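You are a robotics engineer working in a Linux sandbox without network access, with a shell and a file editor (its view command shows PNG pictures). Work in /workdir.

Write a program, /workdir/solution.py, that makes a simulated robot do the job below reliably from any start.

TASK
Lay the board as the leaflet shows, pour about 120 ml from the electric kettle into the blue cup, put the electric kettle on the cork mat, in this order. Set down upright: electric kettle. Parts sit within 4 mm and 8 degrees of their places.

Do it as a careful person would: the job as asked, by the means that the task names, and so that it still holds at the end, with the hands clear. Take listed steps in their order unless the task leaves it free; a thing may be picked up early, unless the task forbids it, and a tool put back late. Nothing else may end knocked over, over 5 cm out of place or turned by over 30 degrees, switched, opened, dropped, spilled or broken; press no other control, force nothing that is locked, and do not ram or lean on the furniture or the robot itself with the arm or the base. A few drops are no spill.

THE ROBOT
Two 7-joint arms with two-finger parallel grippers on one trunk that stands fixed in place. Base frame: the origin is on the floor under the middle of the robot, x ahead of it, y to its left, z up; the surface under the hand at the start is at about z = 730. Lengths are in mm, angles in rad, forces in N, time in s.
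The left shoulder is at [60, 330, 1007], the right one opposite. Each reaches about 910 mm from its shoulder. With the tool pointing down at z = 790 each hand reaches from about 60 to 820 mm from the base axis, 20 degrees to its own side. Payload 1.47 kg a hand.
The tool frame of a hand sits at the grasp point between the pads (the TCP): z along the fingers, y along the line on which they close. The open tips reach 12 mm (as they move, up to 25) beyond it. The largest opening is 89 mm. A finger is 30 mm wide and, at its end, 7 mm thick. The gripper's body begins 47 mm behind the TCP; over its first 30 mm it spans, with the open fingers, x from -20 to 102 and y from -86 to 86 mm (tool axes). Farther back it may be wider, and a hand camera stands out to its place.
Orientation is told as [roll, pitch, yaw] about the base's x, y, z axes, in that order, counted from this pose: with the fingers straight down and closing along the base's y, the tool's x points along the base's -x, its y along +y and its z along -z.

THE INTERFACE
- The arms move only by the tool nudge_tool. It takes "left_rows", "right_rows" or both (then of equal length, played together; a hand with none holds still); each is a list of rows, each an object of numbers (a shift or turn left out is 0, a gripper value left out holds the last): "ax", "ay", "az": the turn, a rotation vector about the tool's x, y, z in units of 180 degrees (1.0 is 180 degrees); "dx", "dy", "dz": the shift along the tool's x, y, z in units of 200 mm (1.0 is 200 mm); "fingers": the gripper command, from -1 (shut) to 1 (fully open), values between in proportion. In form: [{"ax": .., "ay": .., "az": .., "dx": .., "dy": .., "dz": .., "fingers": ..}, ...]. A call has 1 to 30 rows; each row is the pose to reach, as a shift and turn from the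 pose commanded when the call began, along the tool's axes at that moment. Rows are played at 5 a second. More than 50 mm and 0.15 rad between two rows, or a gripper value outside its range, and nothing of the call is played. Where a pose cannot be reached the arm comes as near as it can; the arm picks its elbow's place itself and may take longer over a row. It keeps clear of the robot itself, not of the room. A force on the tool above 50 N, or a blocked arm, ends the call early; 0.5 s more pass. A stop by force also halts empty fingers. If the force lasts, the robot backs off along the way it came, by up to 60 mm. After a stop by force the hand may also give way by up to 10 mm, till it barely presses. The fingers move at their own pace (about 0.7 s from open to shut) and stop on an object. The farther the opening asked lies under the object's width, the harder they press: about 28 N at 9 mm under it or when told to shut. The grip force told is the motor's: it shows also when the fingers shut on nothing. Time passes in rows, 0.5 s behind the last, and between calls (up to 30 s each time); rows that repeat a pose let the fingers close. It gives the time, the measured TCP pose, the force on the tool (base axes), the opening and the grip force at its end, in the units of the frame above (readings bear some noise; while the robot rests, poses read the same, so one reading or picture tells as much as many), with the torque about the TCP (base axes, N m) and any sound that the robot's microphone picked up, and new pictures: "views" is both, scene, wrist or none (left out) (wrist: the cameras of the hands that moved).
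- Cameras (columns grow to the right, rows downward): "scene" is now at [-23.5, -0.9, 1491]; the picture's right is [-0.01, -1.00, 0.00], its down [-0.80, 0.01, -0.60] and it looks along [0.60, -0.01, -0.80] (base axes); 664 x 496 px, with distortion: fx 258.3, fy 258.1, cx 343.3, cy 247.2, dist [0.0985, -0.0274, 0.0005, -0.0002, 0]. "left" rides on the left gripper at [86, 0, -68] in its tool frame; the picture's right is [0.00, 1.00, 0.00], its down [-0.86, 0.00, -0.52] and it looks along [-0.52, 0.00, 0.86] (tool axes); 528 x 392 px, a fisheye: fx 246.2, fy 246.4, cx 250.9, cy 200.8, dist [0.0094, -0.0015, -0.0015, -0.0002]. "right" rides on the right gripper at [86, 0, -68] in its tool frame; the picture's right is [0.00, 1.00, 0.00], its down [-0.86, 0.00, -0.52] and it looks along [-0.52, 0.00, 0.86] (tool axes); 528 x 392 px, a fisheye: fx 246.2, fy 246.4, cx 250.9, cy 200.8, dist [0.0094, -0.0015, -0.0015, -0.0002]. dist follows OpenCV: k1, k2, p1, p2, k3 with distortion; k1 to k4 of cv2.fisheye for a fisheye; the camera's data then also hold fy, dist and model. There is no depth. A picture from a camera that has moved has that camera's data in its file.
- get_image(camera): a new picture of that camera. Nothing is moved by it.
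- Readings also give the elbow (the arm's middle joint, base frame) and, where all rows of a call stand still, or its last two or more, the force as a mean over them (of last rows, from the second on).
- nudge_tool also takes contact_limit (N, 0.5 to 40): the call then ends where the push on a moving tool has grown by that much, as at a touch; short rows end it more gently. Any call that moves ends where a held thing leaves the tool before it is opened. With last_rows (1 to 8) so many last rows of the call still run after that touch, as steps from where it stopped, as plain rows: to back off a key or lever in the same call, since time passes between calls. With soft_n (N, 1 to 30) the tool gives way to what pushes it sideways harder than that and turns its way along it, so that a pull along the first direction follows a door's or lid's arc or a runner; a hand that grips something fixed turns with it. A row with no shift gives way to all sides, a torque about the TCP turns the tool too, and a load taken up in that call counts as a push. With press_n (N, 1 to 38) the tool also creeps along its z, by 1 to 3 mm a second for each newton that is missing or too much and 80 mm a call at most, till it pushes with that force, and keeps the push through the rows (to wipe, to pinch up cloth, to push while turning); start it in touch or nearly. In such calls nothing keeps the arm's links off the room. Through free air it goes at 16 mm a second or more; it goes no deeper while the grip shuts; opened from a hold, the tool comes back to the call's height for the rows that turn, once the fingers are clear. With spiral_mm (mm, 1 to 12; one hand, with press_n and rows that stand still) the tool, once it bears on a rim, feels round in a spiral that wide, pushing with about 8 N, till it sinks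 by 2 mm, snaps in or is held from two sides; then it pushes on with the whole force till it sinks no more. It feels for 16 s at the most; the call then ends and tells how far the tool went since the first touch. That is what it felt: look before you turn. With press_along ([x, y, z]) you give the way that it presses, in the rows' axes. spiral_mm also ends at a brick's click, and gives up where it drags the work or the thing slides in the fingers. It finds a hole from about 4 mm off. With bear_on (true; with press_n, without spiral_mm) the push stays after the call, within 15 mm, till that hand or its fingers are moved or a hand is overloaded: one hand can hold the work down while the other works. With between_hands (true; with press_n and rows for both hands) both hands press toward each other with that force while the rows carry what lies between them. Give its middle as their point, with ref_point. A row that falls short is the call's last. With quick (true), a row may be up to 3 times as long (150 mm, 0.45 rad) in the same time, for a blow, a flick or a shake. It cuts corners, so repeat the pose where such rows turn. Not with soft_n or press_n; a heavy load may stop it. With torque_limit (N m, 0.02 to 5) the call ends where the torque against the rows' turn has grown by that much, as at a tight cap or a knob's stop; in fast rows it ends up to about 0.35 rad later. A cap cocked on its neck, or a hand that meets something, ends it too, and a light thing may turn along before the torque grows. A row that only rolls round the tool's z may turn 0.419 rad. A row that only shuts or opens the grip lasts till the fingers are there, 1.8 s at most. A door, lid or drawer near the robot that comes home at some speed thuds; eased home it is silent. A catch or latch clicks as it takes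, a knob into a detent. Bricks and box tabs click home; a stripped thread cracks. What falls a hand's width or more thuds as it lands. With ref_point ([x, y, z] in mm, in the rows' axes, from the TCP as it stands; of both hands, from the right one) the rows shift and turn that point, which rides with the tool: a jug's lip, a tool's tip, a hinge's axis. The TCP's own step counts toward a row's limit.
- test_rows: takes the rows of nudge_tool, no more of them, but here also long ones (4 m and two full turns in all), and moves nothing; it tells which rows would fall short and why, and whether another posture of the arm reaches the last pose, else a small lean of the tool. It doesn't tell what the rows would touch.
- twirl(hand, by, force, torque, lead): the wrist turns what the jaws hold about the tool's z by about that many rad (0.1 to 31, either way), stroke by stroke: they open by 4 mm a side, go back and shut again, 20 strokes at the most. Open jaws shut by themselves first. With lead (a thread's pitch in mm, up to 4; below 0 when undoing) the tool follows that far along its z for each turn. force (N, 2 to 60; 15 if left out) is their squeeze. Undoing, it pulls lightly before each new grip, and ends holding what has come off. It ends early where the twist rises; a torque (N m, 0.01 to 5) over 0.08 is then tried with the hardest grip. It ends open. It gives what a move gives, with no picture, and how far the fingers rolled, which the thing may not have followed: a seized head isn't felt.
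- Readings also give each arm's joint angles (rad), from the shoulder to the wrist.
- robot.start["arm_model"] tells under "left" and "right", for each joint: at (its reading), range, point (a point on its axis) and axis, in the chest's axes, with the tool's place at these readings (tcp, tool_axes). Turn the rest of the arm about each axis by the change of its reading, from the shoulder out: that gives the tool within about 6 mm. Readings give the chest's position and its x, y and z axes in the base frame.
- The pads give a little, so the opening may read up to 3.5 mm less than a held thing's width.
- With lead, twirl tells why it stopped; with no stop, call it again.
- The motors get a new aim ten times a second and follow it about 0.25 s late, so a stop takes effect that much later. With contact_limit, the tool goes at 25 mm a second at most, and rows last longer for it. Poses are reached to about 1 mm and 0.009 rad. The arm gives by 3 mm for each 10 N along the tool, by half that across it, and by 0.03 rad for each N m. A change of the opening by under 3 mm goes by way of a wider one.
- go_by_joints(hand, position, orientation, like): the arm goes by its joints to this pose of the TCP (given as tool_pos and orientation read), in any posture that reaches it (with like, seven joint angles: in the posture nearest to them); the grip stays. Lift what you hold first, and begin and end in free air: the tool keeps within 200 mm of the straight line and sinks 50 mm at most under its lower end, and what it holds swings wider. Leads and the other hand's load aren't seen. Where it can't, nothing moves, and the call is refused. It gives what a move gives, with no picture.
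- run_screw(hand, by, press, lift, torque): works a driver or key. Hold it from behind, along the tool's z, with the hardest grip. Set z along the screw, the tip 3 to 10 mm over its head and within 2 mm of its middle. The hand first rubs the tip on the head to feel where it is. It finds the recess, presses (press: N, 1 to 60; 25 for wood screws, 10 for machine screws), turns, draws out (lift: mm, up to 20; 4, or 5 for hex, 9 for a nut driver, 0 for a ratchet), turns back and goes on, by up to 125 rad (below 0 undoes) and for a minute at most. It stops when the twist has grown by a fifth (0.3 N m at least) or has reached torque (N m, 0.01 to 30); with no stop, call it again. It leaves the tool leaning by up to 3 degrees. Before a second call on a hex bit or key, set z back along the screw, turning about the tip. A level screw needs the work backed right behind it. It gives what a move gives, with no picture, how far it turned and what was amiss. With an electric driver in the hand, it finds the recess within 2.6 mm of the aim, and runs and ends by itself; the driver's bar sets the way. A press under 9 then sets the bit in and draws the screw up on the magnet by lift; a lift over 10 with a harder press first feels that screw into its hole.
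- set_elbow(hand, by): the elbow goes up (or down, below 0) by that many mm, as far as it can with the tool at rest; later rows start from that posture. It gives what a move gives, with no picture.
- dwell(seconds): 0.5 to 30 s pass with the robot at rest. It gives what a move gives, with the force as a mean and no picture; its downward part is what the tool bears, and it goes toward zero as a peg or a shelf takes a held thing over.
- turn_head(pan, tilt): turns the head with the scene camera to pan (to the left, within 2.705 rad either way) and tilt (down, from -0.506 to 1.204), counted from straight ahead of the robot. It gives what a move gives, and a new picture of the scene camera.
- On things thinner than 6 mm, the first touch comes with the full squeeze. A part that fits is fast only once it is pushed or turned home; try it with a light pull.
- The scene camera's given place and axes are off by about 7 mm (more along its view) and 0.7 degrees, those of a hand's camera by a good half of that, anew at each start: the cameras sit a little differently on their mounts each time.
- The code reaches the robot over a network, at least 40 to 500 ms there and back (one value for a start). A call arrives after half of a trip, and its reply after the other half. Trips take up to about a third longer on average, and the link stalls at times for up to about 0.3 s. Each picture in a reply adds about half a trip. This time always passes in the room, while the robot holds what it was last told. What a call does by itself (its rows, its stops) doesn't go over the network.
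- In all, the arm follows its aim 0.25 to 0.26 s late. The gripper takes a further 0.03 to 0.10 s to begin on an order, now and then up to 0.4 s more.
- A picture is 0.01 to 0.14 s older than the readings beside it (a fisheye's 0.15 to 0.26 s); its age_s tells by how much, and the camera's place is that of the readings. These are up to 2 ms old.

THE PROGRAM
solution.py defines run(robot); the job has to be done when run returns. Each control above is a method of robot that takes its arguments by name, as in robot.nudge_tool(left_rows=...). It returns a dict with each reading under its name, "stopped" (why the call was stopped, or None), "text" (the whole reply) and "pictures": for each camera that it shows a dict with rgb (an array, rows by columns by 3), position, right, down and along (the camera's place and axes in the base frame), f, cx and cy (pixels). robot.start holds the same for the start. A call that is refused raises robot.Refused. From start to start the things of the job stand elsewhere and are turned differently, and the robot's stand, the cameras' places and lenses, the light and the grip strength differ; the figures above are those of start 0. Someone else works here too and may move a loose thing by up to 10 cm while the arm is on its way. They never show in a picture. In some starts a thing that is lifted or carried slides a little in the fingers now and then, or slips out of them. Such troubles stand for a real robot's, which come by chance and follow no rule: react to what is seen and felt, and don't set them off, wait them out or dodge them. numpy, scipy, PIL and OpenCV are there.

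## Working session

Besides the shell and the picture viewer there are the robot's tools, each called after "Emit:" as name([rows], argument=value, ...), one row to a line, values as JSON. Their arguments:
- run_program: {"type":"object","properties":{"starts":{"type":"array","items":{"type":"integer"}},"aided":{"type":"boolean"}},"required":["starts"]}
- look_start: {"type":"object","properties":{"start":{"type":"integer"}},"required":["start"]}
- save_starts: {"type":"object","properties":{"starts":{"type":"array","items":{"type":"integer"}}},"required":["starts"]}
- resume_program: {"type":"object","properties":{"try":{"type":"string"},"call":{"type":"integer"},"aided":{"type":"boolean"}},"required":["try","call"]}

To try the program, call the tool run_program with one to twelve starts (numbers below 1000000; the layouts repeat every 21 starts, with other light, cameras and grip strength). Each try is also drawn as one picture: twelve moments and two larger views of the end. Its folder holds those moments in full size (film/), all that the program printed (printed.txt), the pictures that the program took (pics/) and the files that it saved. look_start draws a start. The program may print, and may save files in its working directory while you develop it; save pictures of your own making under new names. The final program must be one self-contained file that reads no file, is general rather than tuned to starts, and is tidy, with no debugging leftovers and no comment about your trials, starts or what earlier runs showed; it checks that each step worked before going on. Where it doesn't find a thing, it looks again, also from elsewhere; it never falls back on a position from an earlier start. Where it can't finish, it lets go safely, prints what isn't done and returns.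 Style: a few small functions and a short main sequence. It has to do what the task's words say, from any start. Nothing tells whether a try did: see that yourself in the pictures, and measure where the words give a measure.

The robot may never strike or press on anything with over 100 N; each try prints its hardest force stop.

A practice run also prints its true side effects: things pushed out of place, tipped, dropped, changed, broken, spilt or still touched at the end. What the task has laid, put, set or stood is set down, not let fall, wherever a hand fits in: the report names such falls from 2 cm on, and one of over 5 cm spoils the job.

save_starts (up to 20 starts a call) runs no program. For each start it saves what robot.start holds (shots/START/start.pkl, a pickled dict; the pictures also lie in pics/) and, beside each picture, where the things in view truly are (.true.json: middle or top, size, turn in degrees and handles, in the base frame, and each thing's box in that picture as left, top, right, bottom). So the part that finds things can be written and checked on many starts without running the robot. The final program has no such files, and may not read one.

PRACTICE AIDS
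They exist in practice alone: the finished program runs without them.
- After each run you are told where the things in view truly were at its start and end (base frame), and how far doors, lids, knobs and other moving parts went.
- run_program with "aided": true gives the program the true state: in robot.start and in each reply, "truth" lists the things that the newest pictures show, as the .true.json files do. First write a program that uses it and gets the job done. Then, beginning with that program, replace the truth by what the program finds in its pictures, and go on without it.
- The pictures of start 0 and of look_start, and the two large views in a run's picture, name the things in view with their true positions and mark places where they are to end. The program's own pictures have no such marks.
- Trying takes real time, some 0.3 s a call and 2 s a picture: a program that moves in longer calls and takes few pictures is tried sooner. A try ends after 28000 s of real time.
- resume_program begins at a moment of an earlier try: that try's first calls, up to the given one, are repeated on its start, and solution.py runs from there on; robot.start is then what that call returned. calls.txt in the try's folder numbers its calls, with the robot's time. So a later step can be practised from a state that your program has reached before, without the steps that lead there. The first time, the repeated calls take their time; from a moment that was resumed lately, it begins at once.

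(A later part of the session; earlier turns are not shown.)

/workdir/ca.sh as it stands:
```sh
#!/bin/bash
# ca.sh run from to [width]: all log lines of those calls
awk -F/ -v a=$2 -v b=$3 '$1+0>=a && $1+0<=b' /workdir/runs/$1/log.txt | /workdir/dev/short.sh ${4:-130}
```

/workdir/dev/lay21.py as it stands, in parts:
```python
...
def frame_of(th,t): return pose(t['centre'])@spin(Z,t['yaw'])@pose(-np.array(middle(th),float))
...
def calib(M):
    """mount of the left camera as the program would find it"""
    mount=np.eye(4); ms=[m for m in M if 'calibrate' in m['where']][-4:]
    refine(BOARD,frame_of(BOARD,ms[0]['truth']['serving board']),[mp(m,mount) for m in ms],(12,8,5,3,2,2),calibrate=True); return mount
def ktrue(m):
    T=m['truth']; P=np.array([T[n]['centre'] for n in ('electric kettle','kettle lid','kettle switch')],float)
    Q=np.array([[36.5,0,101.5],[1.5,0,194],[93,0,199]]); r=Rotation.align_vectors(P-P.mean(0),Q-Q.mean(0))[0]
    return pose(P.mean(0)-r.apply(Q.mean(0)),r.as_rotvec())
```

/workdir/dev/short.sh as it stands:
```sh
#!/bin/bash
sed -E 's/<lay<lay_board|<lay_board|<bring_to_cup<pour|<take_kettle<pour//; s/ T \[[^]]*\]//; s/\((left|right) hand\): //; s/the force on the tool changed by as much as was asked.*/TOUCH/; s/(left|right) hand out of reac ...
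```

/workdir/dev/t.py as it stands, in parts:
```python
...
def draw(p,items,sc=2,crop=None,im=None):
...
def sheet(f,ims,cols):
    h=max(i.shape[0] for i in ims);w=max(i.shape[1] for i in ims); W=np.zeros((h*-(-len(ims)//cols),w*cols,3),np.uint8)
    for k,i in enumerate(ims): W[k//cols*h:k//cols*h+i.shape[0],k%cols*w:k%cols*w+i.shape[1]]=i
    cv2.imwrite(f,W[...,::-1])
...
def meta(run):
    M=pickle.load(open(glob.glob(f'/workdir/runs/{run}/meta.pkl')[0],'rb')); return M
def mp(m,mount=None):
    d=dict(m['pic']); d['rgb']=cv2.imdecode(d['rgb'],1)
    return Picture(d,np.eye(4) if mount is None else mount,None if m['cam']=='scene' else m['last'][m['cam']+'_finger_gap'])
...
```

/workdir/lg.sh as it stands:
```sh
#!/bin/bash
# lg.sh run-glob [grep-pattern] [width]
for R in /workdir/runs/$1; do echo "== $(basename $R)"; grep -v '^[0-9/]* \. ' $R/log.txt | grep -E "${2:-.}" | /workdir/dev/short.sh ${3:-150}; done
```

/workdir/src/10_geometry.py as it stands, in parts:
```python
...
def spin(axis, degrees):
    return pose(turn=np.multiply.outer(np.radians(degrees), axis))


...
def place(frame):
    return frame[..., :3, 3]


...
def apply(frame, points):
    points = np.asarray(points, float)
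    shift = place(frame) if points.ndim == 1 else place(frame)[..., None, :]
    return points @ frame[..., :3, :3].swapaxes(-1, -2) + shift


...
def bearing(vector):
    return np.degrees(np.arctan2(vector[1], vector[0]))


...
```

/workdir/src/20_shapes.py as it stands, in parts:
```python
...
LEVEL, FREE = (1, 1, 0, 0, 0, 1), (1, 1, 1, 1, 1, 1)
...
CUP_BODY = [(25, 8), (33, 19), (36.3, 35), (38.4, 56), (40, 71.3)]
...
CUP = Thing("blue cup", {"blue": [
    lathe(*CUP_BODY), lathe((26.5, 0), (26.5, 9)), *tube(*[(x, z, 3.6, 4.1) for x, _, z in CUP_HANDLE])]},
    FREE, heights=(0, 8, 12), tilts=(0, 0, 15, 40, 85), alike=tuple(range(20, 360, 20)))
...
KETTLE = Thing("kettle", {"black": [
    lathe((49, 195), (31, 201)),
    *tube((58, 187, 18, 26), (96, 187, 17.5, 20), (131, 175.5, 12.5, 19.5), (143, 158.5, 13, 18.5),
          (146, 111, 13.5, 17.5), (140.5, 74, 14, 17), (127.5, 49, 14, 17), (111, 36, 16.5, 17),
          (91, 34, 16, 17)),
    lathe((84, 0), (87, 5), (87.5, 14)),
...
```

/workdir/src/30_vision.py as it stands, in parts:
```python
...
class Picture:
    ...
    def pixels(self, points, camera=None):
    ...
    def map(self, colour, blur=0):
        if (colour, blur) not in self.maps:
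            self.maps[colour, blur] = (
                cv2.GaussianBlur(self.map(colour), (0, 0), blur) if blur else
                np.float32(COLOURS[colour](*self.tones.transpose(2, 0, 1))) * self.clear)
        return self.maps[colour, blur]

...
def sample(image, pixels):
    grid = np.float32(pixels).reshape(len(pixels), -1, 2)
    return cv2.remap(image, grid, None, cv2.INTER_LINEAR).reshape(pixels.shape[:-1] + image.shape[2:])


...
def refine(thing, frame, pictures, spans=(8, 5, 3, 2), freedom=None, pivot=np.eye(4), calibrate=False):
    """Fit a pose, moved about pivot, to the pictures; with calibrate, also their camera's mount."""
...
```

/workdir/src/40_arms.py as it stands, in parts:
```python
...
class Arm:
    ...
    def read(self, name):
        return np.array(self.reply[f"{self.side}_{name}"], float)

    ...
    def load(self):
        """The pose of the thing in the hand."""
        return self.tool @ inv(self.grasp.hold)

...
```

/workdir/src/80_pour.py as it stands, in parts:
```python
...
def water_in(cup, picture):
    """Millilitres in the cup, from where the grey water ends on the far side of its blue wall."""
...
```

```bash
cd /workdir && cat dev/t.py dev/lay21.py && cat > /tmp/a.py <<'E'
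exec(open('dev/lay21.py').read())
log=print
ims=[]
for run,idx in (('021_start22',(41,42)),('021_start34',(40,41)),('021_start43',(41,42))):
    M=meta(run)
    for i in idx:
        p=mp(M[i],np.eye(4)); T=ktrue(M[i])
        f,q=refine(KETTLE,T,[p],(8,4,2)); print(run,i,M[i]['where'],q)
        ims.append(draw(p,[(KETTLE,f)],1))
sheet(ims,2,'/tmp/o.png') if 0 else cv2.imwrite('/tmp/o.png',np.vstack([np.hstack(ims[i:i+2]) for i in (0,2,4)])[...,::-1])
E
python3 /tmp/a.py
```

```text
import glob,pickle,json,time,sys,os
for f in sorted(glob.glob('/workdir/src/*.py')): exec(compile(open(f).read(),f,'exec'))
np.set_printoptions(precision=2,suppress=True,linewidth=200)
NAMES={'serving board':BOARD,'crockery board':TRAY,'cork mat':MAT,'drink stick':STICK,'long teaspoon':SPOON,'blue cup':CUP,'electric kettle':KETTLE}
def topic(r,c=None,mount=None,gap=89):
    c=c or list(r['pictures'])[0]; m=np.eye(4) if mount is None else mount
    if c=='scene': return Picture(r['pictures'][c],m)
    return Picture(r['pictures'][c],m,gap)
def lp(f,mount=None,gap=89): return topic(pickle.load(open(f,'rb')),None,mount,gap)
def middle(th): return {KETTLE:[36.5,0,101.5],CUP:[15,0,36],STICK:[0,0,52.5],SPOON:[0,0,7.3],BOARD:[0,0,20],MAT:[0,0,4],TRAY:[0,0,18]}[th]
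def err(th,T,t):
    y=wrapped(bearing(T[:3,0])-t['yaw'])
    if th in (STICK,TRAY): y=wrapped(2*y)/2
    if th is MAT: y=0
    return np.r_[apply(T,middle(th))-t['centre'],y,np.degrees(np.arccos(min(1,T[2,2])))-t['tilt']]
def draw(p,items,sc=2,crop=None,im=None):
    im=cv2.resize(np.uint8(255*(p.rgb/255)**.7) if im is None else im,None,fx=sc,fy=sc,interpolation=cv2.INTER_CUBIC)
    im[cv2.resize(p.clear,im.shape[1::-1])<.5,2]=120; allp=[]
    for th,T in items:
        for pcs in th.pieces.values():
            u=p.pixels(apply(T,outline(pcs,apply(inv(T),place(p.camera)))[0])); allp.append(u)
            for x,y in np.int32(np.round((u+.5)*sc-.5)):
                if 0<=x<im.shape[1] and 0<=y<im.shape[0]: im[y,x]=(0,255,0)
    if crop:
        u=np.vstack(allp); c=(u.min(0)+u.max(0))/2*sc; im=cv2.getRectSubPix(im,(crop,crop),(int(c[0])+.5,int(c[1])+.5))
    return im
def sheet(f,ims,cols):
    h=max(i.shape[0] for i in ims);w=max(i.shape[1] for i in ims); W=np.zeros((h*-(-len(ims)//cols),w*cols,3),np.uint8)
    for k,i in enumerate(ims): W[k//cols*h:k//cols*h+i.shape[0],k%cols*w:k%cols*w+i.shape[1]]=i
    cv2.imwrite(f,W[...,::-1])
def gray(m): return np.uint8(np.dstack([m]*3)*255)
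def meta(run):
    M=pickle.load(open(glob.glob(f'/workdir/runs/{run}/meta.pkl')[0],'rb')); return M
def mp(m,mount=None):
    d=dict(m['pic']); d['rgb']=cv2.imdecode(d['rgb'],1)
    return Picture(d,np.eye(4) if mount is None else mount,None if m['cam']=='scene' else m['last'][m['cam']+'_finger_gap'])
def mtool(m,h): r=m['last']; return pose(r[h+'_tool_pos'],Rotation.from_euler('xyz',r[h+'_orientation']).as_rotvec())@DOWN
exec(open('/workdir/dev/t.py').read())
class FakeRobot:
    class Refused(Exception): pass
    def __init__(s,n): s.start=pickle.load(open(f'/workdir/shots/{n}/start.pkl','rb'))
def truths(n):
    T={}
    for f in glob.glob(f'/workdir/shots/{n}/pics/*.true.json'):
        j=json.load(open(f))
        for t in (j if isinstance(j,list) else j.get('things') or j.get('truth')): T[t['name']]=t
    return T
def frame_of(th,t): return pose(t['centre'])@spin(Z,t['yaw'])@pose(-np.array(middle(th),float))
def fake(n):
    tb=Table(FakeRobot(n)); T=truths(n)
    for k,th in NAMES.items():
        if k in T: tb.at[th]=frame_of(th,T[k])
    return tb,T
def calib(M):
    """mount of the left camera as the program would find it"""
    mount=np.eye(4); ms=[m for m in M if 'calibrate' in m['where']][-4:]
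    refine(BOARD,frame_of(BOARD,ms[0]['truth']['serving board']),[mp(m,mount) for m in ms],(12,8,5,3,2,2),calibrate=True); return mount
def ktrue(m):
    T=m['truth']; P=np.array([T[n]['centre'] for n in ('electric kettle','kettle lid','kettle switch')],float)
    Q=np.array([[36.5,0,101.5],[1.5,0,194],[93,0,199]]); r=Rotation.align_vectors(P-P.mean(0),Q-Q.mean(0))[0]
    return pose(P.mean(0)-r.apply(Q.mean(0)),r.as_rotvec())
021_start22 41 look<_look2<seize<take_kettle<pour 0.6806203496331971
021_start22 42 look<_look2<seize<take_kettle<pour 0.6665478792420051
021_start34 40 look<_look2<circle<find<take_kettle<pour 0.8134032094950782
021_start34 41 look<_look2<seize<take_kettle<pour 0.3884069216332945
021_start43 41 look<_look2<seize<take_kettle<pour 0.6716939525903908
021_start43 42 look<_look2<seize<take_kettle<pour 0.7046486782929419
```

View /tmp/o.png

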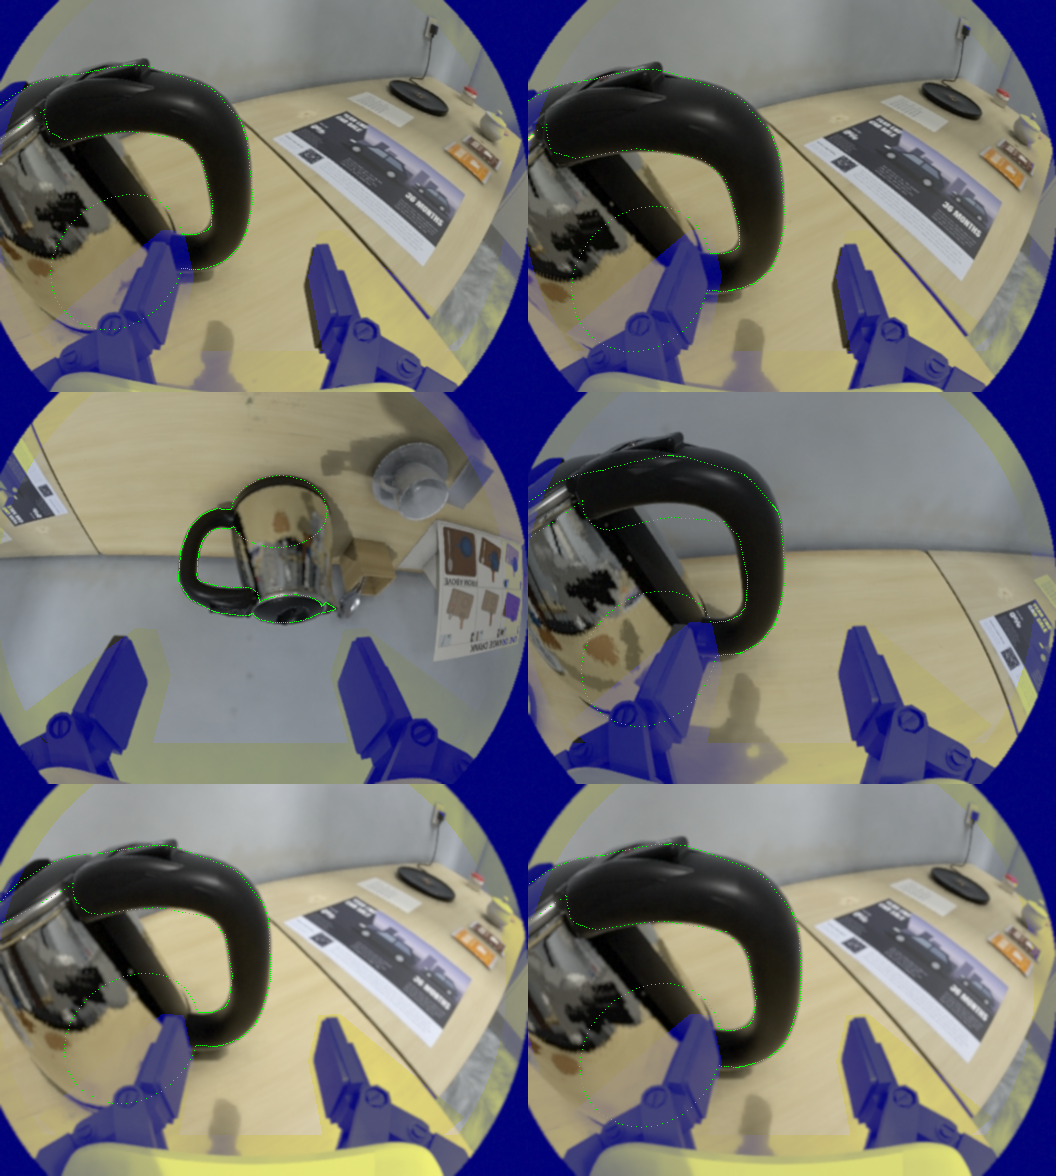

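```bash
cd /workdir && ls runs | tail -3
```

```text
021_start47
021_start54
021_start58
```

```bash
cd /workdir && cat > /tmp/a.py <<'E'
exec(open('dev/lay21.py').read())
log=print
from multiprocessing import Pool
def one(run):
    M=meta(run); out=[]
    idx=[i for i,m in enumerate(M) if 'find<take_kettle' in m['where']][:3]
    close=[i for i in (idx[-1]+1,idx[-1]+2) if 'seize' in M[i]['where']]
    T=frame_of(KETTLE,M[idx[0]]['truth']['electric kettle']); H=[146,0,108]
    for mode in (0,1):
        mount=np.eye(4); P=[mp(M[i],mount) for i in idx]
        f,q=refine(KETTLE,T,P,(8,5,3,2,2))
        if mode: f,q=refine(KETTLE,f,P,calibrate=True)
        C=[mp(M[i],mount) for i in close]
        qs=[refine(KETTLE,f,[c],(8,4,2))[1] for c in C]+[refine(KETTLE,f,[c],(24,12,6,3,2))[1] for c in C]
        e0=apply(f,H)-apply(T,H)
        g,q2=refine(KETTLE,f,P+C[-1:],(24,12,6,3,2),calibrate=bool(mode))
        out.append(f'{run} {mode} q{q:.2f} {e0.round(1)} close {np.round(qs,2)} all {q2:.2f} {(apply(g,H)-apply(T,H)).round(1)}')
    return '\n'.join(out)
with Pool(6) as p:
    for r in p.map(one,[os.path.basename(r) for r in sorted(glob.glob('runs/021_*'))]): print(r)
E
python3 /tmp/a.py; nproc
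```

```text
021_start22 0 q0.67 [-4.1 -5.9  0. ] close [0.64 0.23 0.66 0.65] all 0.55 [-3.9 -5.9  0. ]
021_start22 1 q0.91 [ 1.6 -0.5  0. ] close [0.74 0.75 0.75 0.75] all 0.86 [ 1.  -0.9  0. ]
021_start25 0 q0.70 [ 0.5 -1.1  0. ] close [0.9  0.85 0.9  0.85] all 0.66 [-0.6 -0.3  0. ]
021_start25 1 q0.82 [-1.8 -2.7  0. ] close [0.89 0.82 0.89 0.83] all 0.82 [-0.6 -1.1  0. ]
021_start30 0 q0.69 [ 1.4 -1.3  0. ] close [0.73 0.69 0.73 0.68] all 0.67 [ 0.  -0.3  0. ]
021_start30 1 q0.86 [ 0.6 -2.4  0. ] close [0.82 0.75 0.82 0.74] all 0.83 [ 1.9 -2.7  0. ]
021_start32 0 q0.77 [-2.  -1.8  0. ] close [0.61 0.67 0.62 0.67] all 0.63 [-2.2 -1.5  0. ]
021_start32 1 q0.86 [1.1 0.1 0. ] close [0.81 0.78 0.81 0.78] all 0.85 [ 1.4 -0.6  0. ]
021_start34 0 q0.55 [-4.5 -7.8  0. ] close [0.13 0.33] all 0.36 [-8.6  2.1  0. ]
021_start34 1 q0.91 [1.7 1.4 0. ] close [0.69 0.7 ] all 0.87 [ 0.  -0.1  0. ]
021_start35 0 q0.85 [ 0.9 -1.1  0. ] close [0.81 0.7  0.82 0.66] all 0.75 [ 0.8 -1.6  0. ]
021_start35 1 q0.88 [ 1.  -2.6  0. ] close [0.86 0.73 0.86 0.73] all 0.84 [ 1.6 -2.2  0. ]
021_start43 0 q0.80 [-1.8 -1.3  0. ] close [0.62 0.67 0.63 0.67] all 0.69 [-1.  -1.1  0. ]
021_start43 1 q0.90 [ 1.4 -1.3  0. ] close [0.76 0.78 0.76 0.78] all 0.86 [ 1.4 -1.6  0. ]
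021_start45 0 q0.74 [-1.3 -2.5  0. ] close [0.81 0.74 0.81 0.75] all 0.57 [-1.3 -2.5  0. ]
021_start45 1 q0.87 [ 0.6 -0.9  0. ] close [0.86 0.84 0.86 0.84] all 0.87 [ 2.3 -0.5  0. ]
021_start46 0 q0.58 [-1.  -4.6  0. ] close [0.71 0.72 0.8  0.76] all 0.47 [-1.7 -2.3  0. ]
021_start46 1 q0.80 [ 2.2 -1.8  0. ] close [0.89 0.85 0.89 0.85] all 0.82 [ 1.6 -1.8  0. ]
021_start47 0 q0.58 [-3.5  1.5  0. ] close [0.54 0.55 0.53 0.55] all 0.49 [-2.5  0.6  0. ]
021_start47 1 q0.90 [ 0.5 -0.   0. ] close [0.67 0.61 0.67 0.58] all 0.86 [-1.7 -0.1  0. ]
021_start54 0 q0.74 [1.5 2.  0. ] close [0.75 0.65 0.79 0.71] all 0.59 [1.5 2.1 0. ]
021_start54 1 q0.87 [0.3 0.5 0. ] close [0.86 0.8  0.86 0.8 ] all 0.85 [-0.3  0.9  0. ]
021_start58 0 q0.49 [-2.6  5.1  0. ] close [] all 0.48 [-2.7  5.1  0. ]
021_start58 1 q0.88 [-2.5  6.4  0. ] close [] all 0.89 [-3.1  7.1  0. ]
2
```

```bash
cd /workdir && ./lg.sh 021_start30 'water|hold|heading' 120 | head -70
```

```text
== 021_start30
170/366 headings [44.8 36. 31.1 17.3 10.7 6. 7.5 7.5 7.5 7.5 7.5 7.5] [18 28 32 39 32 32 28 23 24 25 25 25]
181/396 headings [44.1 38.3 31.6 20.2 18.9 4.6 10.9 9.5 10.5 8.1 80.8 6.2] [18 28 32 39 32 32 28 23 24 25 25 25]
182/396 heading -50
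188/413 water 0.0 tilt 10.9 [6.3 -2.8 329.7]
188/413 hold kettle q 0.79 [1.2 2.2 1.2 -0.1 -0.8] 1
190/417 water 0.0 tilt 18.3 [4.9 -7.6 327.7]
190/417 hold kettle q 0.79 [1.3 2.2 0.4 0.7 -0.7] 1
192/420 water 0.0 tilt 26.0 [5.8 -4.6 322.]
192/420 hold kettle q 0.76 [1.2 1.1 -0.4 0.6 -0.2] 1
194/424 water 0.0 tilt 34.1 [5.7 -5.3 304.8]
194/424 hold kettle q 0.76 [0.4 1.6 -0.2 -0. -0.7] 1
196/427 water 0.0 tilt 41.5 [5.5 -7.8 256.4]
196/427 hold kettle q 0.83 [0.6 2.6 0.2 0.1 0.] 1
198/430 water 0.0 tilt 45.9 [3.9 -5.7 230.8]
198/430 hold kettle q 0.83 [0.4 3.4 1.4 0.4 -0.5] 1
200/432 water 0.0 tilt 50.5 [5.9 -6.7 215.6]
200/432 hold kettle q 0.76 [0. 4.8 0.5 0.6 -0.2] 1
202/435 water 0.0 tilt 57.6 [5.1 -4.7 186.2]
202/435 hold kettle q 0.69 [0.2 7.2 3.5 -0.2 -0.8] 1
205/440 water 0.0 tilt 62.0 [4.2 -8.5 173.2]
205/440 hold kettle q 0.80 [-0.1 4.2 1.8 0.7 -0.5] 1
207/442 water 0.0 tilt 64.3 [6.4 -6.3 166.2]
207/442 hold kettle q 0.79 [0.1 4. 1. 0.7 0.4] 1
209/444 water 0.0 tilt 65.7 [2.5 -6.9 163.]
209/444 hold kettle q 0.77 [0.4 4.2 1.6 0.7 -0.3] 1
211/446 water 0.0 tilt 67.2 [6.6 -5.3 149.]
211/446 hold kettle q 0.76 [-0.3 4.2 0.9 0.5 0.2] 1
213/448 water 0.0 tilt 68.6 [5.9 -6.6 145.4]
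213/448 hold kettle q 0.75 [0.4 4.2 1.6 1.3 -0.6] 1
215/450 water 0.0 tilt 69.8 [4.3 -5.7 142.6]
215/450 hold kettle q 0.75 [0.1 3.5 1. 1.3 -0.2] 1
217/452 water 0.0 tilt 71.5 [5.7 -6.4 137.8]
217/452 hold kettle q 0.76 [0.8 3.3 1.1 1.6 -0.6] 1
219/454 water 0.0 tilt 72.9 [5.1 -5.4 136.5]
219/454 hold kettle q 0.73 [0.9 4.1 1.5 2.2 -0.1] 1
221/457 water 0.0 tilt 74.4 [4.5 -7.2 133.1]
221/457 hold kettle q 0.72 [0.7 3.1 1.2 0.4 -0.6] 1
223/459 water 0.0 tilt 76.0 [5. -5.8 129.9]
223/459 hold kettle q 0.70 [0.1 3.8 0.9 1. -0.] 1
225/461 water 0.0 tilt 77.5 [5.4 -5.8 128.8]
225/461 hold kettle q 0.69 [0.4 3.8 1. 1.3 -0.7] 1
227/463 water 46.4 tilt 78.9 [5.6 -5.5 126.7]
227/463 hold kettle q 0.71 [0.3 4.1 1.2 0.5 -0.1] 1
229/465 water 63.9 tilt 78.6 [5.7 -7.4 126.1]
229/465 hold kettle q 0.72 [0.7 3.3 0.6 0.7 -0.5] 1
231/467 water 72.2 tilt 77.7 [4.3 -5.5 128.]
231/467 hold kettle q 0.71 [0.3 4. 1.8 0.5 -0.1] 1
233/469 water 79.1 tilt 77.9 [6.1 -7.8 127.3]
233/469 hold kettle q 0.72 [0.5 3.8 0.9 1.1 -0.3] 1
235/471 water 81.8 tilt 77.7 [4.1 -5.5 127.7]
235/471 hold kettle q 0.67 [0.3 3.5 1.9 -3. -0.7] 1
237/473 water 83.5 tilt 77.3 [4.4 -4.9 129.8]
237/473 hold kettle q 0.71 [-0.1 3.7 1.2 0. -0.2] 1
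239/475 water 87.0 tilt 78.8 [6.7 -6.5 126.1]
239/475 hold kettle q 0.71 [0.1 3.3 1.7 0.7 -0.3] 1
241/477 water 97.7 tilt 78.8 [5.1 -5.8 125.9]
241/477 hold kettle q 0.71 [0.4 3.6 0.6 0.7 -0.1] 1
243/478 water 103.1 tilt 78.5 [6. -6.5 127.2]
243/478 hold kettle q 0.72 [-0.2 4. 1.6 0.6 -0.4] 1
245/480 water 0.0 tilt 78.6 [4.2 -5.5 126.6]
245/480 hold kettle q 0.71 [0. 4.2 1.9 0.5 -0.4] 1
247/482 water 0.0 tilt 79.9 [4.4 -5.6 124.9]
247/482 hold kettle q 0.73 [0.5 4.1 1.6 -0.4 -0.2] 1
249/484 water 0.0 tilt 81.5 [5.8 -6.2 122.5]
249/484 hold kettle q 0.73 [0.3 3.9 1.7 -0.4 -0.5] 1
251/486 water 138.6 tilt 83.1 [4.9 -6.6 119.1]
255/488 =water [156, 152, 153]
262/511 hold kettle q 0.76 [0.3 1.7 0.7 0.5 -0.4] 1
```

```bash
cd /workdir && ./ca.sh 021_start35 44 60 130 | head -30; ./ca.sh 021_start58 36 50 130 | head -30
```

```text
44/92 . nu l [365. -92.5 895.6] F [0.1 0.1 -0.3] g 6.9 28.0 carry<set_in_place
45/94 . nu l [363.6 -92.8 877.6] F [0.5 -0.4 -0.7] g 6.9 27.9 set_in_place
46/94 inhand drink stick [-0.5 -0.6 0.1 -0.1 0.3]
46/94 refine serving board pic 13 q 0.94 [-0.2 -0. 0. -0.3 0.] track<set_in_place
47/96 . nu l [365.3 -91.6 863.1] F [-0.6 0.4 -0.6] g 6.9 28.1 move_exactly<feel_into_slot<set_in_place
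48/98 . nu l [364.1 -92.6 863.6] F [0.1 -0.4 0.4] g 6.9 27.1 move_exactly<feel_into_slot<set_in_place
49/98 . nu l [363.7 -92.7 862.1] F [1.3 -0.2 -0.3] g 6.9 27.3 move_exactly<feel_into_slot<set_in_place
50/100 . nu l [365.1 -92. 854.7] F [1. 0.3 -0.2] g 6.9 28.3 feel_into_slot<set_in_place
51/102 . nu l [365.4 -92.8 839.3] F [0.3 0.8 0.3] g 6.9 27.5 move_exactly<set_in_place
52/103 . nu l [365.4 -92. 840.2] F [0.4 0.3 0.6] g 6.9 27.7 move_exactly<set_in_place
53/104 ! nu l [363.9 -92.3 840.1] F [0.3 -0.2 -0.8] g 6.9 28.0 move_exactly<set_in_place ['heard: rip']
54/107 ! nu l [363.7 -92.7 832.2] F [-0.2 -0.1 -0.1] g 6.9 28.5 set_in_place row 11 TOUCH
55/109 . nu l [363.6 -91.6 832.2] F [1.2 0. 0.1] g 27.8 0.1 grip<let_go<set_in_place
56/112 . nu l [363.5 -92.9 906.9] F [-0.3 0.4 -0.1] g 27.8 0.1 let_go<set_in_place
57/113 . nu l [363.8 -94.5 950.] F [1.2 -0.2 1.1] g 27.8 0.2 travel<circle<circle_board<first_misplaced<lay
58/118 . go l [443.3 -80.8 950.1] F [0.8 0.3 -0.1] g 27.8 0.1 travel<circle<circle_board<first_misplaced
59/120 !MOVED serving leaflet [781.0, 208.0, 864.0] [783.0, 206.0, 864.0] -95.0 -95.0
59/120 . nu l [443.1 -80.3 906.3] F [-0.4 -0.7 -0.1] g 27.8 0.0 travel<circle<circle_board<first_misplaced<lay
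60/122 . nu l [443. -80.5 906.7] F [-0.2 -0.1 0.2] g 89.0 0.0 grip<circle<circle_board<first_misplaced
36/63 . nu l [286.6 321.4 852.5] F [1.3 0. -0.6] g 27.7 0.1 seize
37/64 . nu l [285.6 321. 830.5] F [-0.1 -0.1 -0.3] g 27.7 0.0 seize
38/65 . nu l [286.4 321.3 828.] F [-0.3 -0.2 -0.5] g 27.7 0.0 move_exactly<seize
39/67 . nu l [286.3 321.3 828.1] F [0.3 -0.2 0.4] g 7.1 25.4 grip<seize
40/69 . nu l [285.5 320.9 870.9] F [0.6 -0.6 -0.5] g 6.5 25.6 set_in_place
41/72 . nu l [388.8 129.7 896.5] F [0. 0.1 0.6] g 6.5 25.9 carry<set_in_place
42/74 . nu l [385.1 128.6 875.9] F [-0.4 -0.3 -0.7] g 6.5 25.9 set_in_place
43/74 inhand drink stick [1.1 -0.5 0.4 -0.4 0.2]
43/74 refine serving board pic 13 q 0.95 [0.2 -1.3 0. -0.1 0.] track<set_in_place
44/76 . nu l [387.1 129.3 862.9] F [0.4 0.1 0.8] g 6.5 25.6 move_exactly<feel_into_slot<set_in_place
45/77 . nu l [386.7 128.6 856.3] F [1.5 -1.1 1.] g 6.5 26.4 feel_into_slot<set_in_place
46/79 !MOVED serving board [395.0, 59.0, 750.0] [393.0, 59.0, 750.0] -23.0 -22.0
46/79 . nu l [385. 129.3 838.7] F [0.6 1.7 0.1] g 6.5 26.4 move_exactly<set_in_place
47/80 . nu l [387.2 128.8 840.1] F [-0.2 1.4 0.7] g 6.5 26.1 move_exactly<set_in_place
48/83 ! nu l [386.7 128.9 832.] F [0.3 0.3 0.2] g 6.5 26.4 set_in_place row 10 TOUCH
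49/84 . nu l [386.7 128.9 832.] F [0.3 0.4 -0.5] g 28.0 0.0 grip<let_go<set_in_place
50/87 . nu l [387.4 129.1 906.5] F [-0.7 -0.3 -0.9] g 28.0 0.0 let_go<set_in_place
```

```bash
cd /workdir && cat > /tmp/a.py <<'E'
exec(open('dev/lay21.py').read())
log=print
M=meta('021_start30'); mount=calib(M); ims=[]
for m in M:
    if m['call'] in (241,243,245,247,249,251) :
        p=mp(m,mount); T=frame_of(CUP,m['truth']['blue cup'])
        T,q=refine(CUP,T,[p],(8,4,2),LEVEL); print(m['call'],q,water_in(T,p))
        ims.append(draw(p,[(CUP,T)],4,440))
        heights = np.arange(5, 68, 2.)
        radii = np.interp(heights, *np.transpose(CUP_BODY)[::-1]) - 3
        away = bearing(place(T) - place(p.camera)) + np.arange(-36, 37, 2)
        wall = place(T) + apply(spin(Z, away), np.c_[radii, 0 * radii, heights])
        for c in (0,2): print(np.int32(np.median(sample(p.rgb[..., c], p.pixels(wall)), axis=0)))
sheet('/tmp/o.png',ims,3)
E
python3 /tmp/a.py
```

```text
241 0.7956994964430729 97.72322681916452
[27 27 28 31 33 34 37 37 35 34 32 32 32 30 29 30 31 29 20 14 13 13 13 13 13 14 14 15 16 16 16 16]
[26 26 27 28 30 31 33 33 31 30 29 28 28 27 26 27 28 25 17 12 12 12 13 13 14 15 16 17 18 20 21 24]
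243 0.7939943961799143 103.14275443557649
[37 38 40 41 39 42 41 40 36 36 36 36 37 36 35 35 36 36 31 21 16 16 16 16 16 17 17 18 18 19 19 19]
[36 38 39 39 37 39 38 36 32 32 32 32 32 32 31 32 33 33 28 18 13 13 14 16 17 18 19 19 21 25 28 29]
245 0.8015737612110868 0
[35 36 39 41 36 37 45 48 42 35 34 34 34 33 33 33 33 33 28 18 14 14 14 13 13 14 15 15 16 17 16 15]
[34 34 37 38 34 33 42 44 38 31 30 30 30 30 30 30 31 31 25 15 11 12 12 13 14 15 15 17 18 19 20 23]
247 0.7908511698461961 0
[39 35 35 35 34 48 45 36 35 34 33 33 33 34 33 33 32 32 31 24 16 13 14 14 14 14 15 15 15 16 16 16]
[37 34 34 33 31 46 43 32 31 29 29 29 29 30 30 29 29 29 29 23 14 11 12 13 14 15 17 18 19 20 22 24]
249 0.8085884957209878 0
[30 31 31 31 32 37 50 42 36 36 37 38 37 34 34 34 34 33 33 34 32 24 16 14 14 14 15 15 16 17 17 16]
[29 29 28 28 29 34 47 38 33 32 32 34 33 31 30 31 31 31 31 31 30 22 15 13 14 15 16 17 19 20 21 24]
251 0.8459122267476519 139.55034723041234
[37 37 39 39 38 38 39 46 42 41 42 39 38 38 39 38 37 37 36 36 36 35 36 30 20 16 16 17 18 19 18 18]
[34 34 35 35 35 35 36 42 38 38 39 35 33 34 36 34 33 33 33 33 32 32 33 29 20 17 18 21 24 26 25 27]
```

View /tmp/o.png

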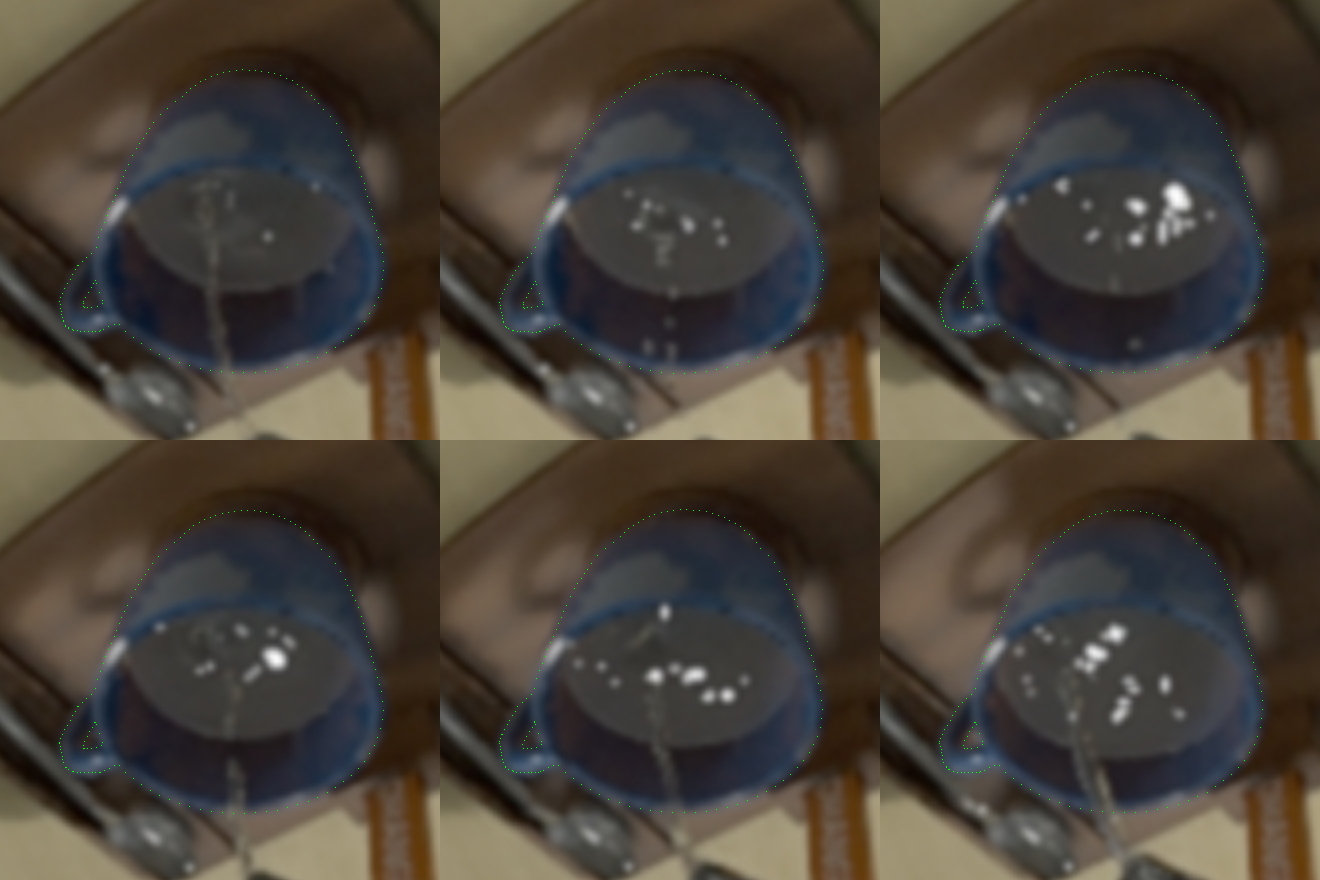

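```bash
cd /workdir && cat > /tmp/a.py <<'E'
exec(open('dev/lay21.py').read())
log=print
from multiprocessing import Pool
def one(run):
    M=meta(run); mount=calib(M); out=[]
    for m in M:
        if 'fill_cup' in m['where'] or ('listcomp' in m['where'] and 'pour' in m['where']) or m['where'].startswith('look<_look2<pour'):
            p=mp(m,mount); T=frame_of(CUP,m['truth']['blue cup'])
            T,q=refine(CUP,T,[p],(8,4,2),LEVEL)
            heights = np.arange(5, 68, 0.25)
            radii = np.interp(heights, *np.transpose(CUP_BODY)[::-1]) - 3
            away = bearing(place(T) - place(p.camera)) + np.arange(-50, 51, 2)
            wall = place(T) + apply(spin(Z, away), np.c_[radii, 0 * radii, heights])
            out.append((m['call'],sample(p.rgb, p.pixels(wall)),water_in(T,p),m['truth']['electric kettle']['tilt']))
    return run,out
with Pool(2) as p:
    D=dict(p.map(one,[os.path.basename(r) for r in sorted(glob.glob('runs/02[01]_*')+glob.glob('runs/019_*'))]))
pickle.dump(D,open('/tmp/water.pkl','wb'))
for k,v in D.items(): print(k,' '.join('%d'%x[2] for x in v))
E
python3 /tmp/a.py
```

```text
multiprocessing.pool.RemoteTraceback: 
"""
Traceback (most recent call last):
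  File "/tmp/a.py", line 5, in one
    M=meta(run); mount=calib(M); out=[]
                       ~~~~~^^^
  File "<string>", line 20, in calib
IndexError: list index out of range
"""

The above exception was the direct cause of the following exception:

Traceback (most recent call last):
  File "/tmp/a.py", line 17, in <module>
    D=dict(p.map(one,[os.path.basename(r) for r in sorted(glob.glob('runs/02[01]_*')+glob.glob('runs/019_*'))]))
           ~~~~~^^^^^^^^^^^^^^^^^^^^^^^^^^^^^^^^^^^^^^^^^^^^^^^^^^^^^^^^^^^^^^^^^^^^^^^^^^^^^^^^^^^^^^^^^^^^^^^
IndexError: list index out of range
```

```bash
cd /workdir && ./lg.sh 021_start25 'drink|serving' 120 | head -14; grep -E '[0-9] feel_into' runs/021_start25/log.txt | dev/short.sh 90 | head -26; python3 - <<'E'
import pickle
M=pickle.load(open('/workdir/runs/021_start25/meta.pkl','rb'))
print(M[13]['truth']['serving board'],M[13]['truth']['drink stick'])
E
```

```text
== 021_start25
3/5 search serving board pic 0 q 0.95 [-11.4 18.4 0. -0.4 0.] survey
13/27 search serving board pic 5 q 1.00 [1. -0.7 0. -0.4 0.] calibrate
21/40 search serving board pic 8 q 0.95 [-0.8 0.9 0. -0.3 0.] calibrate
21/40 refine serving board pic 8 q 0.96 [0.4 -0.5 0. 1. 0.] calibrate
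29/51 search drink stick pic 11 q 0.72 [-0.3 -2.5 0.5 1.5 0.] find
29/51 grasp drink stick 8 2.3976712027552844 6.316939966954926e-05 [0. 0. -1.]
34/57 refine drink stick pic 12 q 0.74 [1. -0.8 -0.2 1.1 2.5] seize
36/60 refine drink stick pic 13 q 0.69 [1.1 -1.6 -1.8 1.1 5.7] seize
36/60 settle drink stick pic 13 q 0.69 [0.4 -2. 0.5 2.5 0.] seize
45/74 inhand drink stick [-2. -0.6 0. -0.4 0.]
45/74 refine serving board pic 14 q 0.92 [0.5 -1.9 0. 0.9 0.] track<set_in_place
126/172 refine serving board pic 18 q 0.76 [-0.4 0. 0. 1.2 0.] track<first_misplaced
126/172 refine drink stick pic 18 q 0.73 [1.9 -0. 0.2 0.5 1.] first_misplaced
49/79 ! nu l [435.6 -94.3 859.9] F [-0.1 -0.4 0.2] g 7.2 28.4 feel_into_slot<set_in_place 
51/81 ! nu l [436.8 -95.1 860.1] F [-0.9 0. -0.7] g 7.2 27.7 feel_into_slot<set_in_place r
54/84 ! nu l [435.9 -95. 859.9] F [-0.7 0.2 0.3] g 7.2 27.9 feel_into_slot<set_in_place ro
57/87 ! nu l [435.1 -94.2 859.9] F [0.1 0.3 -0.4] g 7.2 27.6 feel_into_slot<set_in_place r
59/89 ! nu l [434.1 -95.1 859.9] F [0.9 -0.2 0.1] g 7.2 27.8 feel_into_slot<set_in_place r
61/91 ! nu l [435.2 -95.3 860.] F [-0.3 -0.1 0.6] g 7.2 27.8 feel_into_slot<set_in_place r
63/93 ! nu l [436.5 -95.7 859.7] F [-0.5 0.2 0.] g 7.2 28.1 feel_into_slot<set_in_place ro
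65/96 ! nu l [437.3 -95.4 859.9] F [0.3 0. -0.3] g 7.2 28.0 feel_into_slot<set_in_place ro
69/100 ! nu l [436.7 -94.1 860.] F [0.2 0. -0.8] g 7.2 28.3 feel_into_slot<set_in_place ro
71/102 ! nu l [436.6 -92.9 859.8] F [0.1 -1.1 0.1] g 7.2 27.6 feel_into_slot<set_in_place 
73/104 ! nu l [434.9 -93.2 859.8] F [0.5 0. 0.3] g 7.2 27.6 feel_into_slot<set_in_place ro
77/108 ! nu l [434.7 -93.5 859.8] F [1.2 0.7 0.2] g 7.2 27.4 feel_into_slot<set_in_place r
80/111 ! nu l [434. -95.1 859.8] F [-0.2 -0.9 0.1] g 7.2 27.7 feel_into_slot<set_in_place 
82/113 ! nu l [433.7 -95.2 860.] F [0.3 -0.1 0.1] g 7.2 27.6 feel_into_slot<set_in_place r
84/116 ! nu l [435.2 -96.9 859.9] F [-0.2 0.3 -0.6] g 7.2 27.5 feel_into_slot<set_in_place
86/118 ! nu l [436.7 -96.7 860.] F [0.4 0. 0.8] g 7.2 27.8 feel_into_slot<set_in_place row
89/121 ! nu l [437.4 -96.6 860.] F [0.5 0. -0.1] g 7.2 27.7 feel_into_slot<set_in_place ro
91/123 ! nu l [438.2 -95.5 859.8] F [-0.1 -0.2 0.] g 7.2 28.1 feel_into_slot<set_in_place 
95/127 ! nu l [438.8 -93.7 859.9] F [0.1 -0.8 -0.2] g 7.2 28.5 feel_into_slot<set_in_place
97/130 ! nu l [437.2 -91.6 859.8] F [0.6 0.2 1.2] g 7.2 28.1 feel_into_slot<set_in_place r
101/133 ! nu l [436.2 -91.9 859.9] F [0.2 0.3 0.7] g 7.2 28.1 feel_into_slot<set_in_place 
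105/137 ! nu l [434.5 -91.3 859.8] F [-0.4 -0.2 0.3] g 7.2 27.8 feel_into_slot<set_in_plac
107/139 ! nu l [434. -92.4 859.8] F [0.1 -0.9 0.6] g 7.2 28.1 feel_into_slot<set_in_place 
109/142 ! nu l [432.8 -93.5 859.8] F [-0.4 0.1 0.6] g 7.2 28.0 feel_into_slot<set_in_place
111/145 . nu l [432.5 -94.9 854.7] F [-0.1 0.3 -0.1] g 7.2 27.5 feel_into_slot<set_in_plac
{'name': 'serving board', 'centre': [393.0, -37.0, 750.0], 'size': [200.0, 170.0, 40.0], 'yaw': -174.0, 'tilt': 0, 'foot_top_z': [730.0, 770.0]} {'name': 'drink stick', 'centre': [375.0, 202.0, 790.0], 'size': [22.0, 7.0, 105.0], 'yaw': -91.0, 'tilt': 0, 'foot_top_z': [738.0, 843.0]}
```

```bash
cd /workdir && sed -i "s/ms=\[m for m in M if 'calibrate' in m\['where'\]\]\[-4:\]/ms=[m for m in M if 'calibrate' in m['where']][-7:]/" dev/lay21.py && sed -i "s/+glob.glob('runs\/019_\*')//; s/M=meta(run); mount=calib(M); out=\[\]/M=meta(run); out=[]\n    if len(M)<20: return run,out\n    mount=calib(M)/" /tmp/a.py && python3 /tmp/a.py 2>&1 | cut -c1-200 | tail -30
```

```text
020_start23 0 0 0 0 0 0 0 0 0 0 0 0 0 0 0 0 0 0 0 35 53 61 67 67 68 76 83 89 93 95 98 109 117 116 122 124 121 123
020_start25 
020_start27 0 0 0 0 0 0 0 0 0 0 0 0 0 0 0 0 0 0 0 0 38 52 62 64 66 68 76 89 92 97 98 104 111 119 118 121 123 123 116
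020_start28 0 0 0 0 0 0 0 0 0 0 0 0 0 0 0 0 0 0 0 0 52 78 87 91 95 106 102 104 111 119 120 114 125 125 123 124
020_start29 0 0 0 0 0 0 0 0 0 0 0 0 0 0 0 0 0 0 0 33 37 50 54 56 58 61 73 79 89 89 93 95 102 106 113 42 115 125 127 126 124 124
020_start30 0 0 0 0 0 0 0 0 0 0 0 0 0 0 0 0 0 0 0 0 0 0 25 43 53 53 54 63 67 71 73 80 91 98 97 102 104 107 115 123 127 126 126 123
020_start31 0 0 0 0 0 0 0 0 0 0 0 0 0 0 0 0 0 0 0 51 79 87 91 88 95 102 105 108 111 119 123 128 120 122
020_start36 0 0 0 0 0 0 0 0 0 0 0 0 0 0 0 0 0 0 0 0 58 73 89 92 97 100 107 111 116 119 124 132 130 130
020_start38 0 0 0 0 0 0 0 0 0 0 0 0 0 0 0 0 0 0 0 0 44 66 73 78 80 85 94 97 101 104 111 119 119 123 124 124 123
020_start39 0 0 0 0 0 0 0 0 0 0 0 0 0 0 0 0 0 0 0 25 47 66 72 84 87 84 93 99 103 102 110 117 122 126 127 128 121
020_start40 0 0 0 0 0 0 0 0 0 0 0 0 0 0 0 0 0 0 0 27 58 58 61 70 73 73 82 88 92 97 105 112 107 114 119 117 124 125 126 124
020_start41 0 0 0 0 0 0 0 0 0 0 0 0 0 0 0 0 0 0 32 49 58 68 65 66 73 77 80 81 92 98 101 104 107 116 119 123 125 126 120
021_start22 
021_start25 0 0 0 0 0 0 0 0 0 0 0 0 0 0 0 0 0 0 0 0 51 77 80 90 102 111 110 112 116 115 125 121 122 123
021_start30 0 0 0 0 0 0 0 0 0 0 0 0 0 0 0 0 0 0 0 46 63 72 77 81 81 87 97 103 0 0 120 139 156 151 153
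021_start32 0 0 0 0 0 0 0 0 0 0 0 0 0 0 0 0 0 0 0 43 56 63 71 74 74 85 87 94 98 106 112 115 115 117 125 128 129 129
021_start34 
021_start35 0 0 0 0 0 0 0 0 0 0 0 0 0 0 0 0 0 0 0 43 58 69 71 71 76 82 86 89 95 99 104 111 116 120 122 126 126 122
021_start43 0 0 0 0 0 0 0 0 0 0 0 0 0 0 0 0 0 0 0 37 57 67 72 77 78 84 88 96 97 98 107 111 118 124 124 124 125
021_start45 0 0 0 0 0 0 0 0 0 0 0 0 0 0 0 0 0 0 0 0 58 73 86 95 95 95 98 104 113 114 118 121 128 129 127
021_start46 0 0 0 0 0 0 0 0 0 0 0 0 0 0 0 0 0 0 0 25 38 44 50 52 57 62 67 70 73 88 96 103 99 104 110 113 115 122 129 128 130 130
021_start47 0 0 0 0 0 0 0 0 0 0 0 0 0 0 0 0 0 0 0 0 58 93 104 110 110 110 109 115 122 128 127 127 125
021_start54 0 0 0 0 0 0 0 0 0 0 0 0 0 0 0 0 0 0 0 0 30 43 58 59 54 63 66 66 73 80 87 91 93 91 102 110 115 115 125 125 126 118
021_start58 0 0 0 0 0 0 0 0 0 0 0 0 0 0 0 0 0 0 0 0 64 85 94 99 104 104 113 113 120 129 128 129 129
```

```bash
cd /workdir && cat > /tmp/b.py <<'E'
exec(open('dev/t.py').read())
D=pickle.load(open('/tmp/water.pkl','rb'))
heights = np.arange(5, 68, 0.25)
radii = np.interp(heights, *np.transpose(CUP_BODY)[::-1]) - 3
def w(rgb):
    red=np.percentile(rgb[7:-7,:,0],35,axis=0)+4
    below=np.min([np.roll(red,k) for k in range(6,25)],axis=0)
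    drop=(below-np.roll(red,-6))*(heights>17)*(heights<66)
    level=drop.argmax()
    r=below[level]/red[level:level+13].min()
    return np.pi * (radii[:level] ** 2).sum() * 0.25 / 1000, r
z=[];nz=[]
for k,v in D.items():
    R=[w(x[1]) for x in v]
    print(k[2:3]+k[-2:],' '.join('%d'%a if r>1.3 else '.' for a,r in R).replace('. ','.'))
    z+=[r for (a,r),x in zip(R,v) if x[3]<74 and x[2]==0]; nz+=[r for (a,r),x in zip(R,v) if x[2]>45]
print(np.sort(z)[-12:],np.sort(nz)[:12])
E
python3 /tmp/b.py
```

```text
023 ..............0 ....34 52 62 66 68 68 75 81 88 93 95 98 110 116 118 122 122 122 122
025 
027 ....................37 49 60 63 65 68 75 87 92 98 99 104 110 118 119 122 122 124 116
028 .0 0 ................23 52 74 87 90 89 104 99 103 112 119 119 116 128 123 124 121
029 ...................32 38 47 54 56 58 63 72 79 89 88 92 95 103 105 113 115 115 124 126 125 124 124
030 .0 .....0 ..............27 43 52 54 54 62 68 71 72 79 93 99 99 100 104 106 112 122 127 124 122 123
031 0 0 ....0 0 ...0 .0 0 0 0 .25 48 78 85 89 88 95 104 105 107 110 119 124 128 122 121
036 .0 ..0 0 0 0 ...........23 58 74 89 89 95 101 106 112 115 119 125 132 129 130
038 ..0 0 ..0 ............23 44 64 73 77 80 85 93 97 98 104 109 118 119 123 124 125 125
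039 ...................25 48 68 72 87 87 84 93 96 99 104 111 118 123 125 128 128 120
040 0 0 0 0 0 0 0 0 ...........27 58 58 61 70 72 73 80 88 92 98 103 110 106 114 116 117 125 123 126 126
041 ..................31 50 58 68 64 64 71 76 80 83 92 98 100 104 108 115 119 122 126 128 119
122 
125 ...................24 50 76 80 89 101 110 110 110 115 117 124 122 121 123
130 ..................24 41 63 72 77 81 82 85 96 101 102 107 120 139 156 151 152
132 0 ...0 0 .............43 54 61 71 73 74 83 87 94 98 103 111 115 116 116 126 128 128 128
134 
135 0 0 ...0 .0 ....0 ......43 59 68 72 71 74 82 87 89 95 101 106 112 115 120 122 125 126 122
143 ....0 ..0 ..........23 36 57 66 70 75 78 84 88 97 95 97 107 111 116 124 125 125 125
145 ....0 ..............23 58 71 84 92 94 95 97 103 112 115 118 122 129 127 126
146 ......0 ............26 38 44 49 51 56 63 66 68 72 87 95 98 99 103 110 113 115 120 128 130 130 130
147 ...................23 56 93 102 109 110 110 109 114 122 127 126 126 126
154 ....................30 42 58 58 55 64 66 65 73 80 88 90 92 91 103 108 114 114 122 125 127 119
158 ...0 0 ..0 ...........25 63 84 94 101 104 104 112 113 120 128 127 128 129
[4.29 4.45 4.48 4.49 4.55 4.7  4.95 5.05 5.42 5.61 5.97 6.11] [1.42 1.45 1.45 1.46 1.46 1.48 1.49 1.49 1.5  1.5  1.5  1.5 ]
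```

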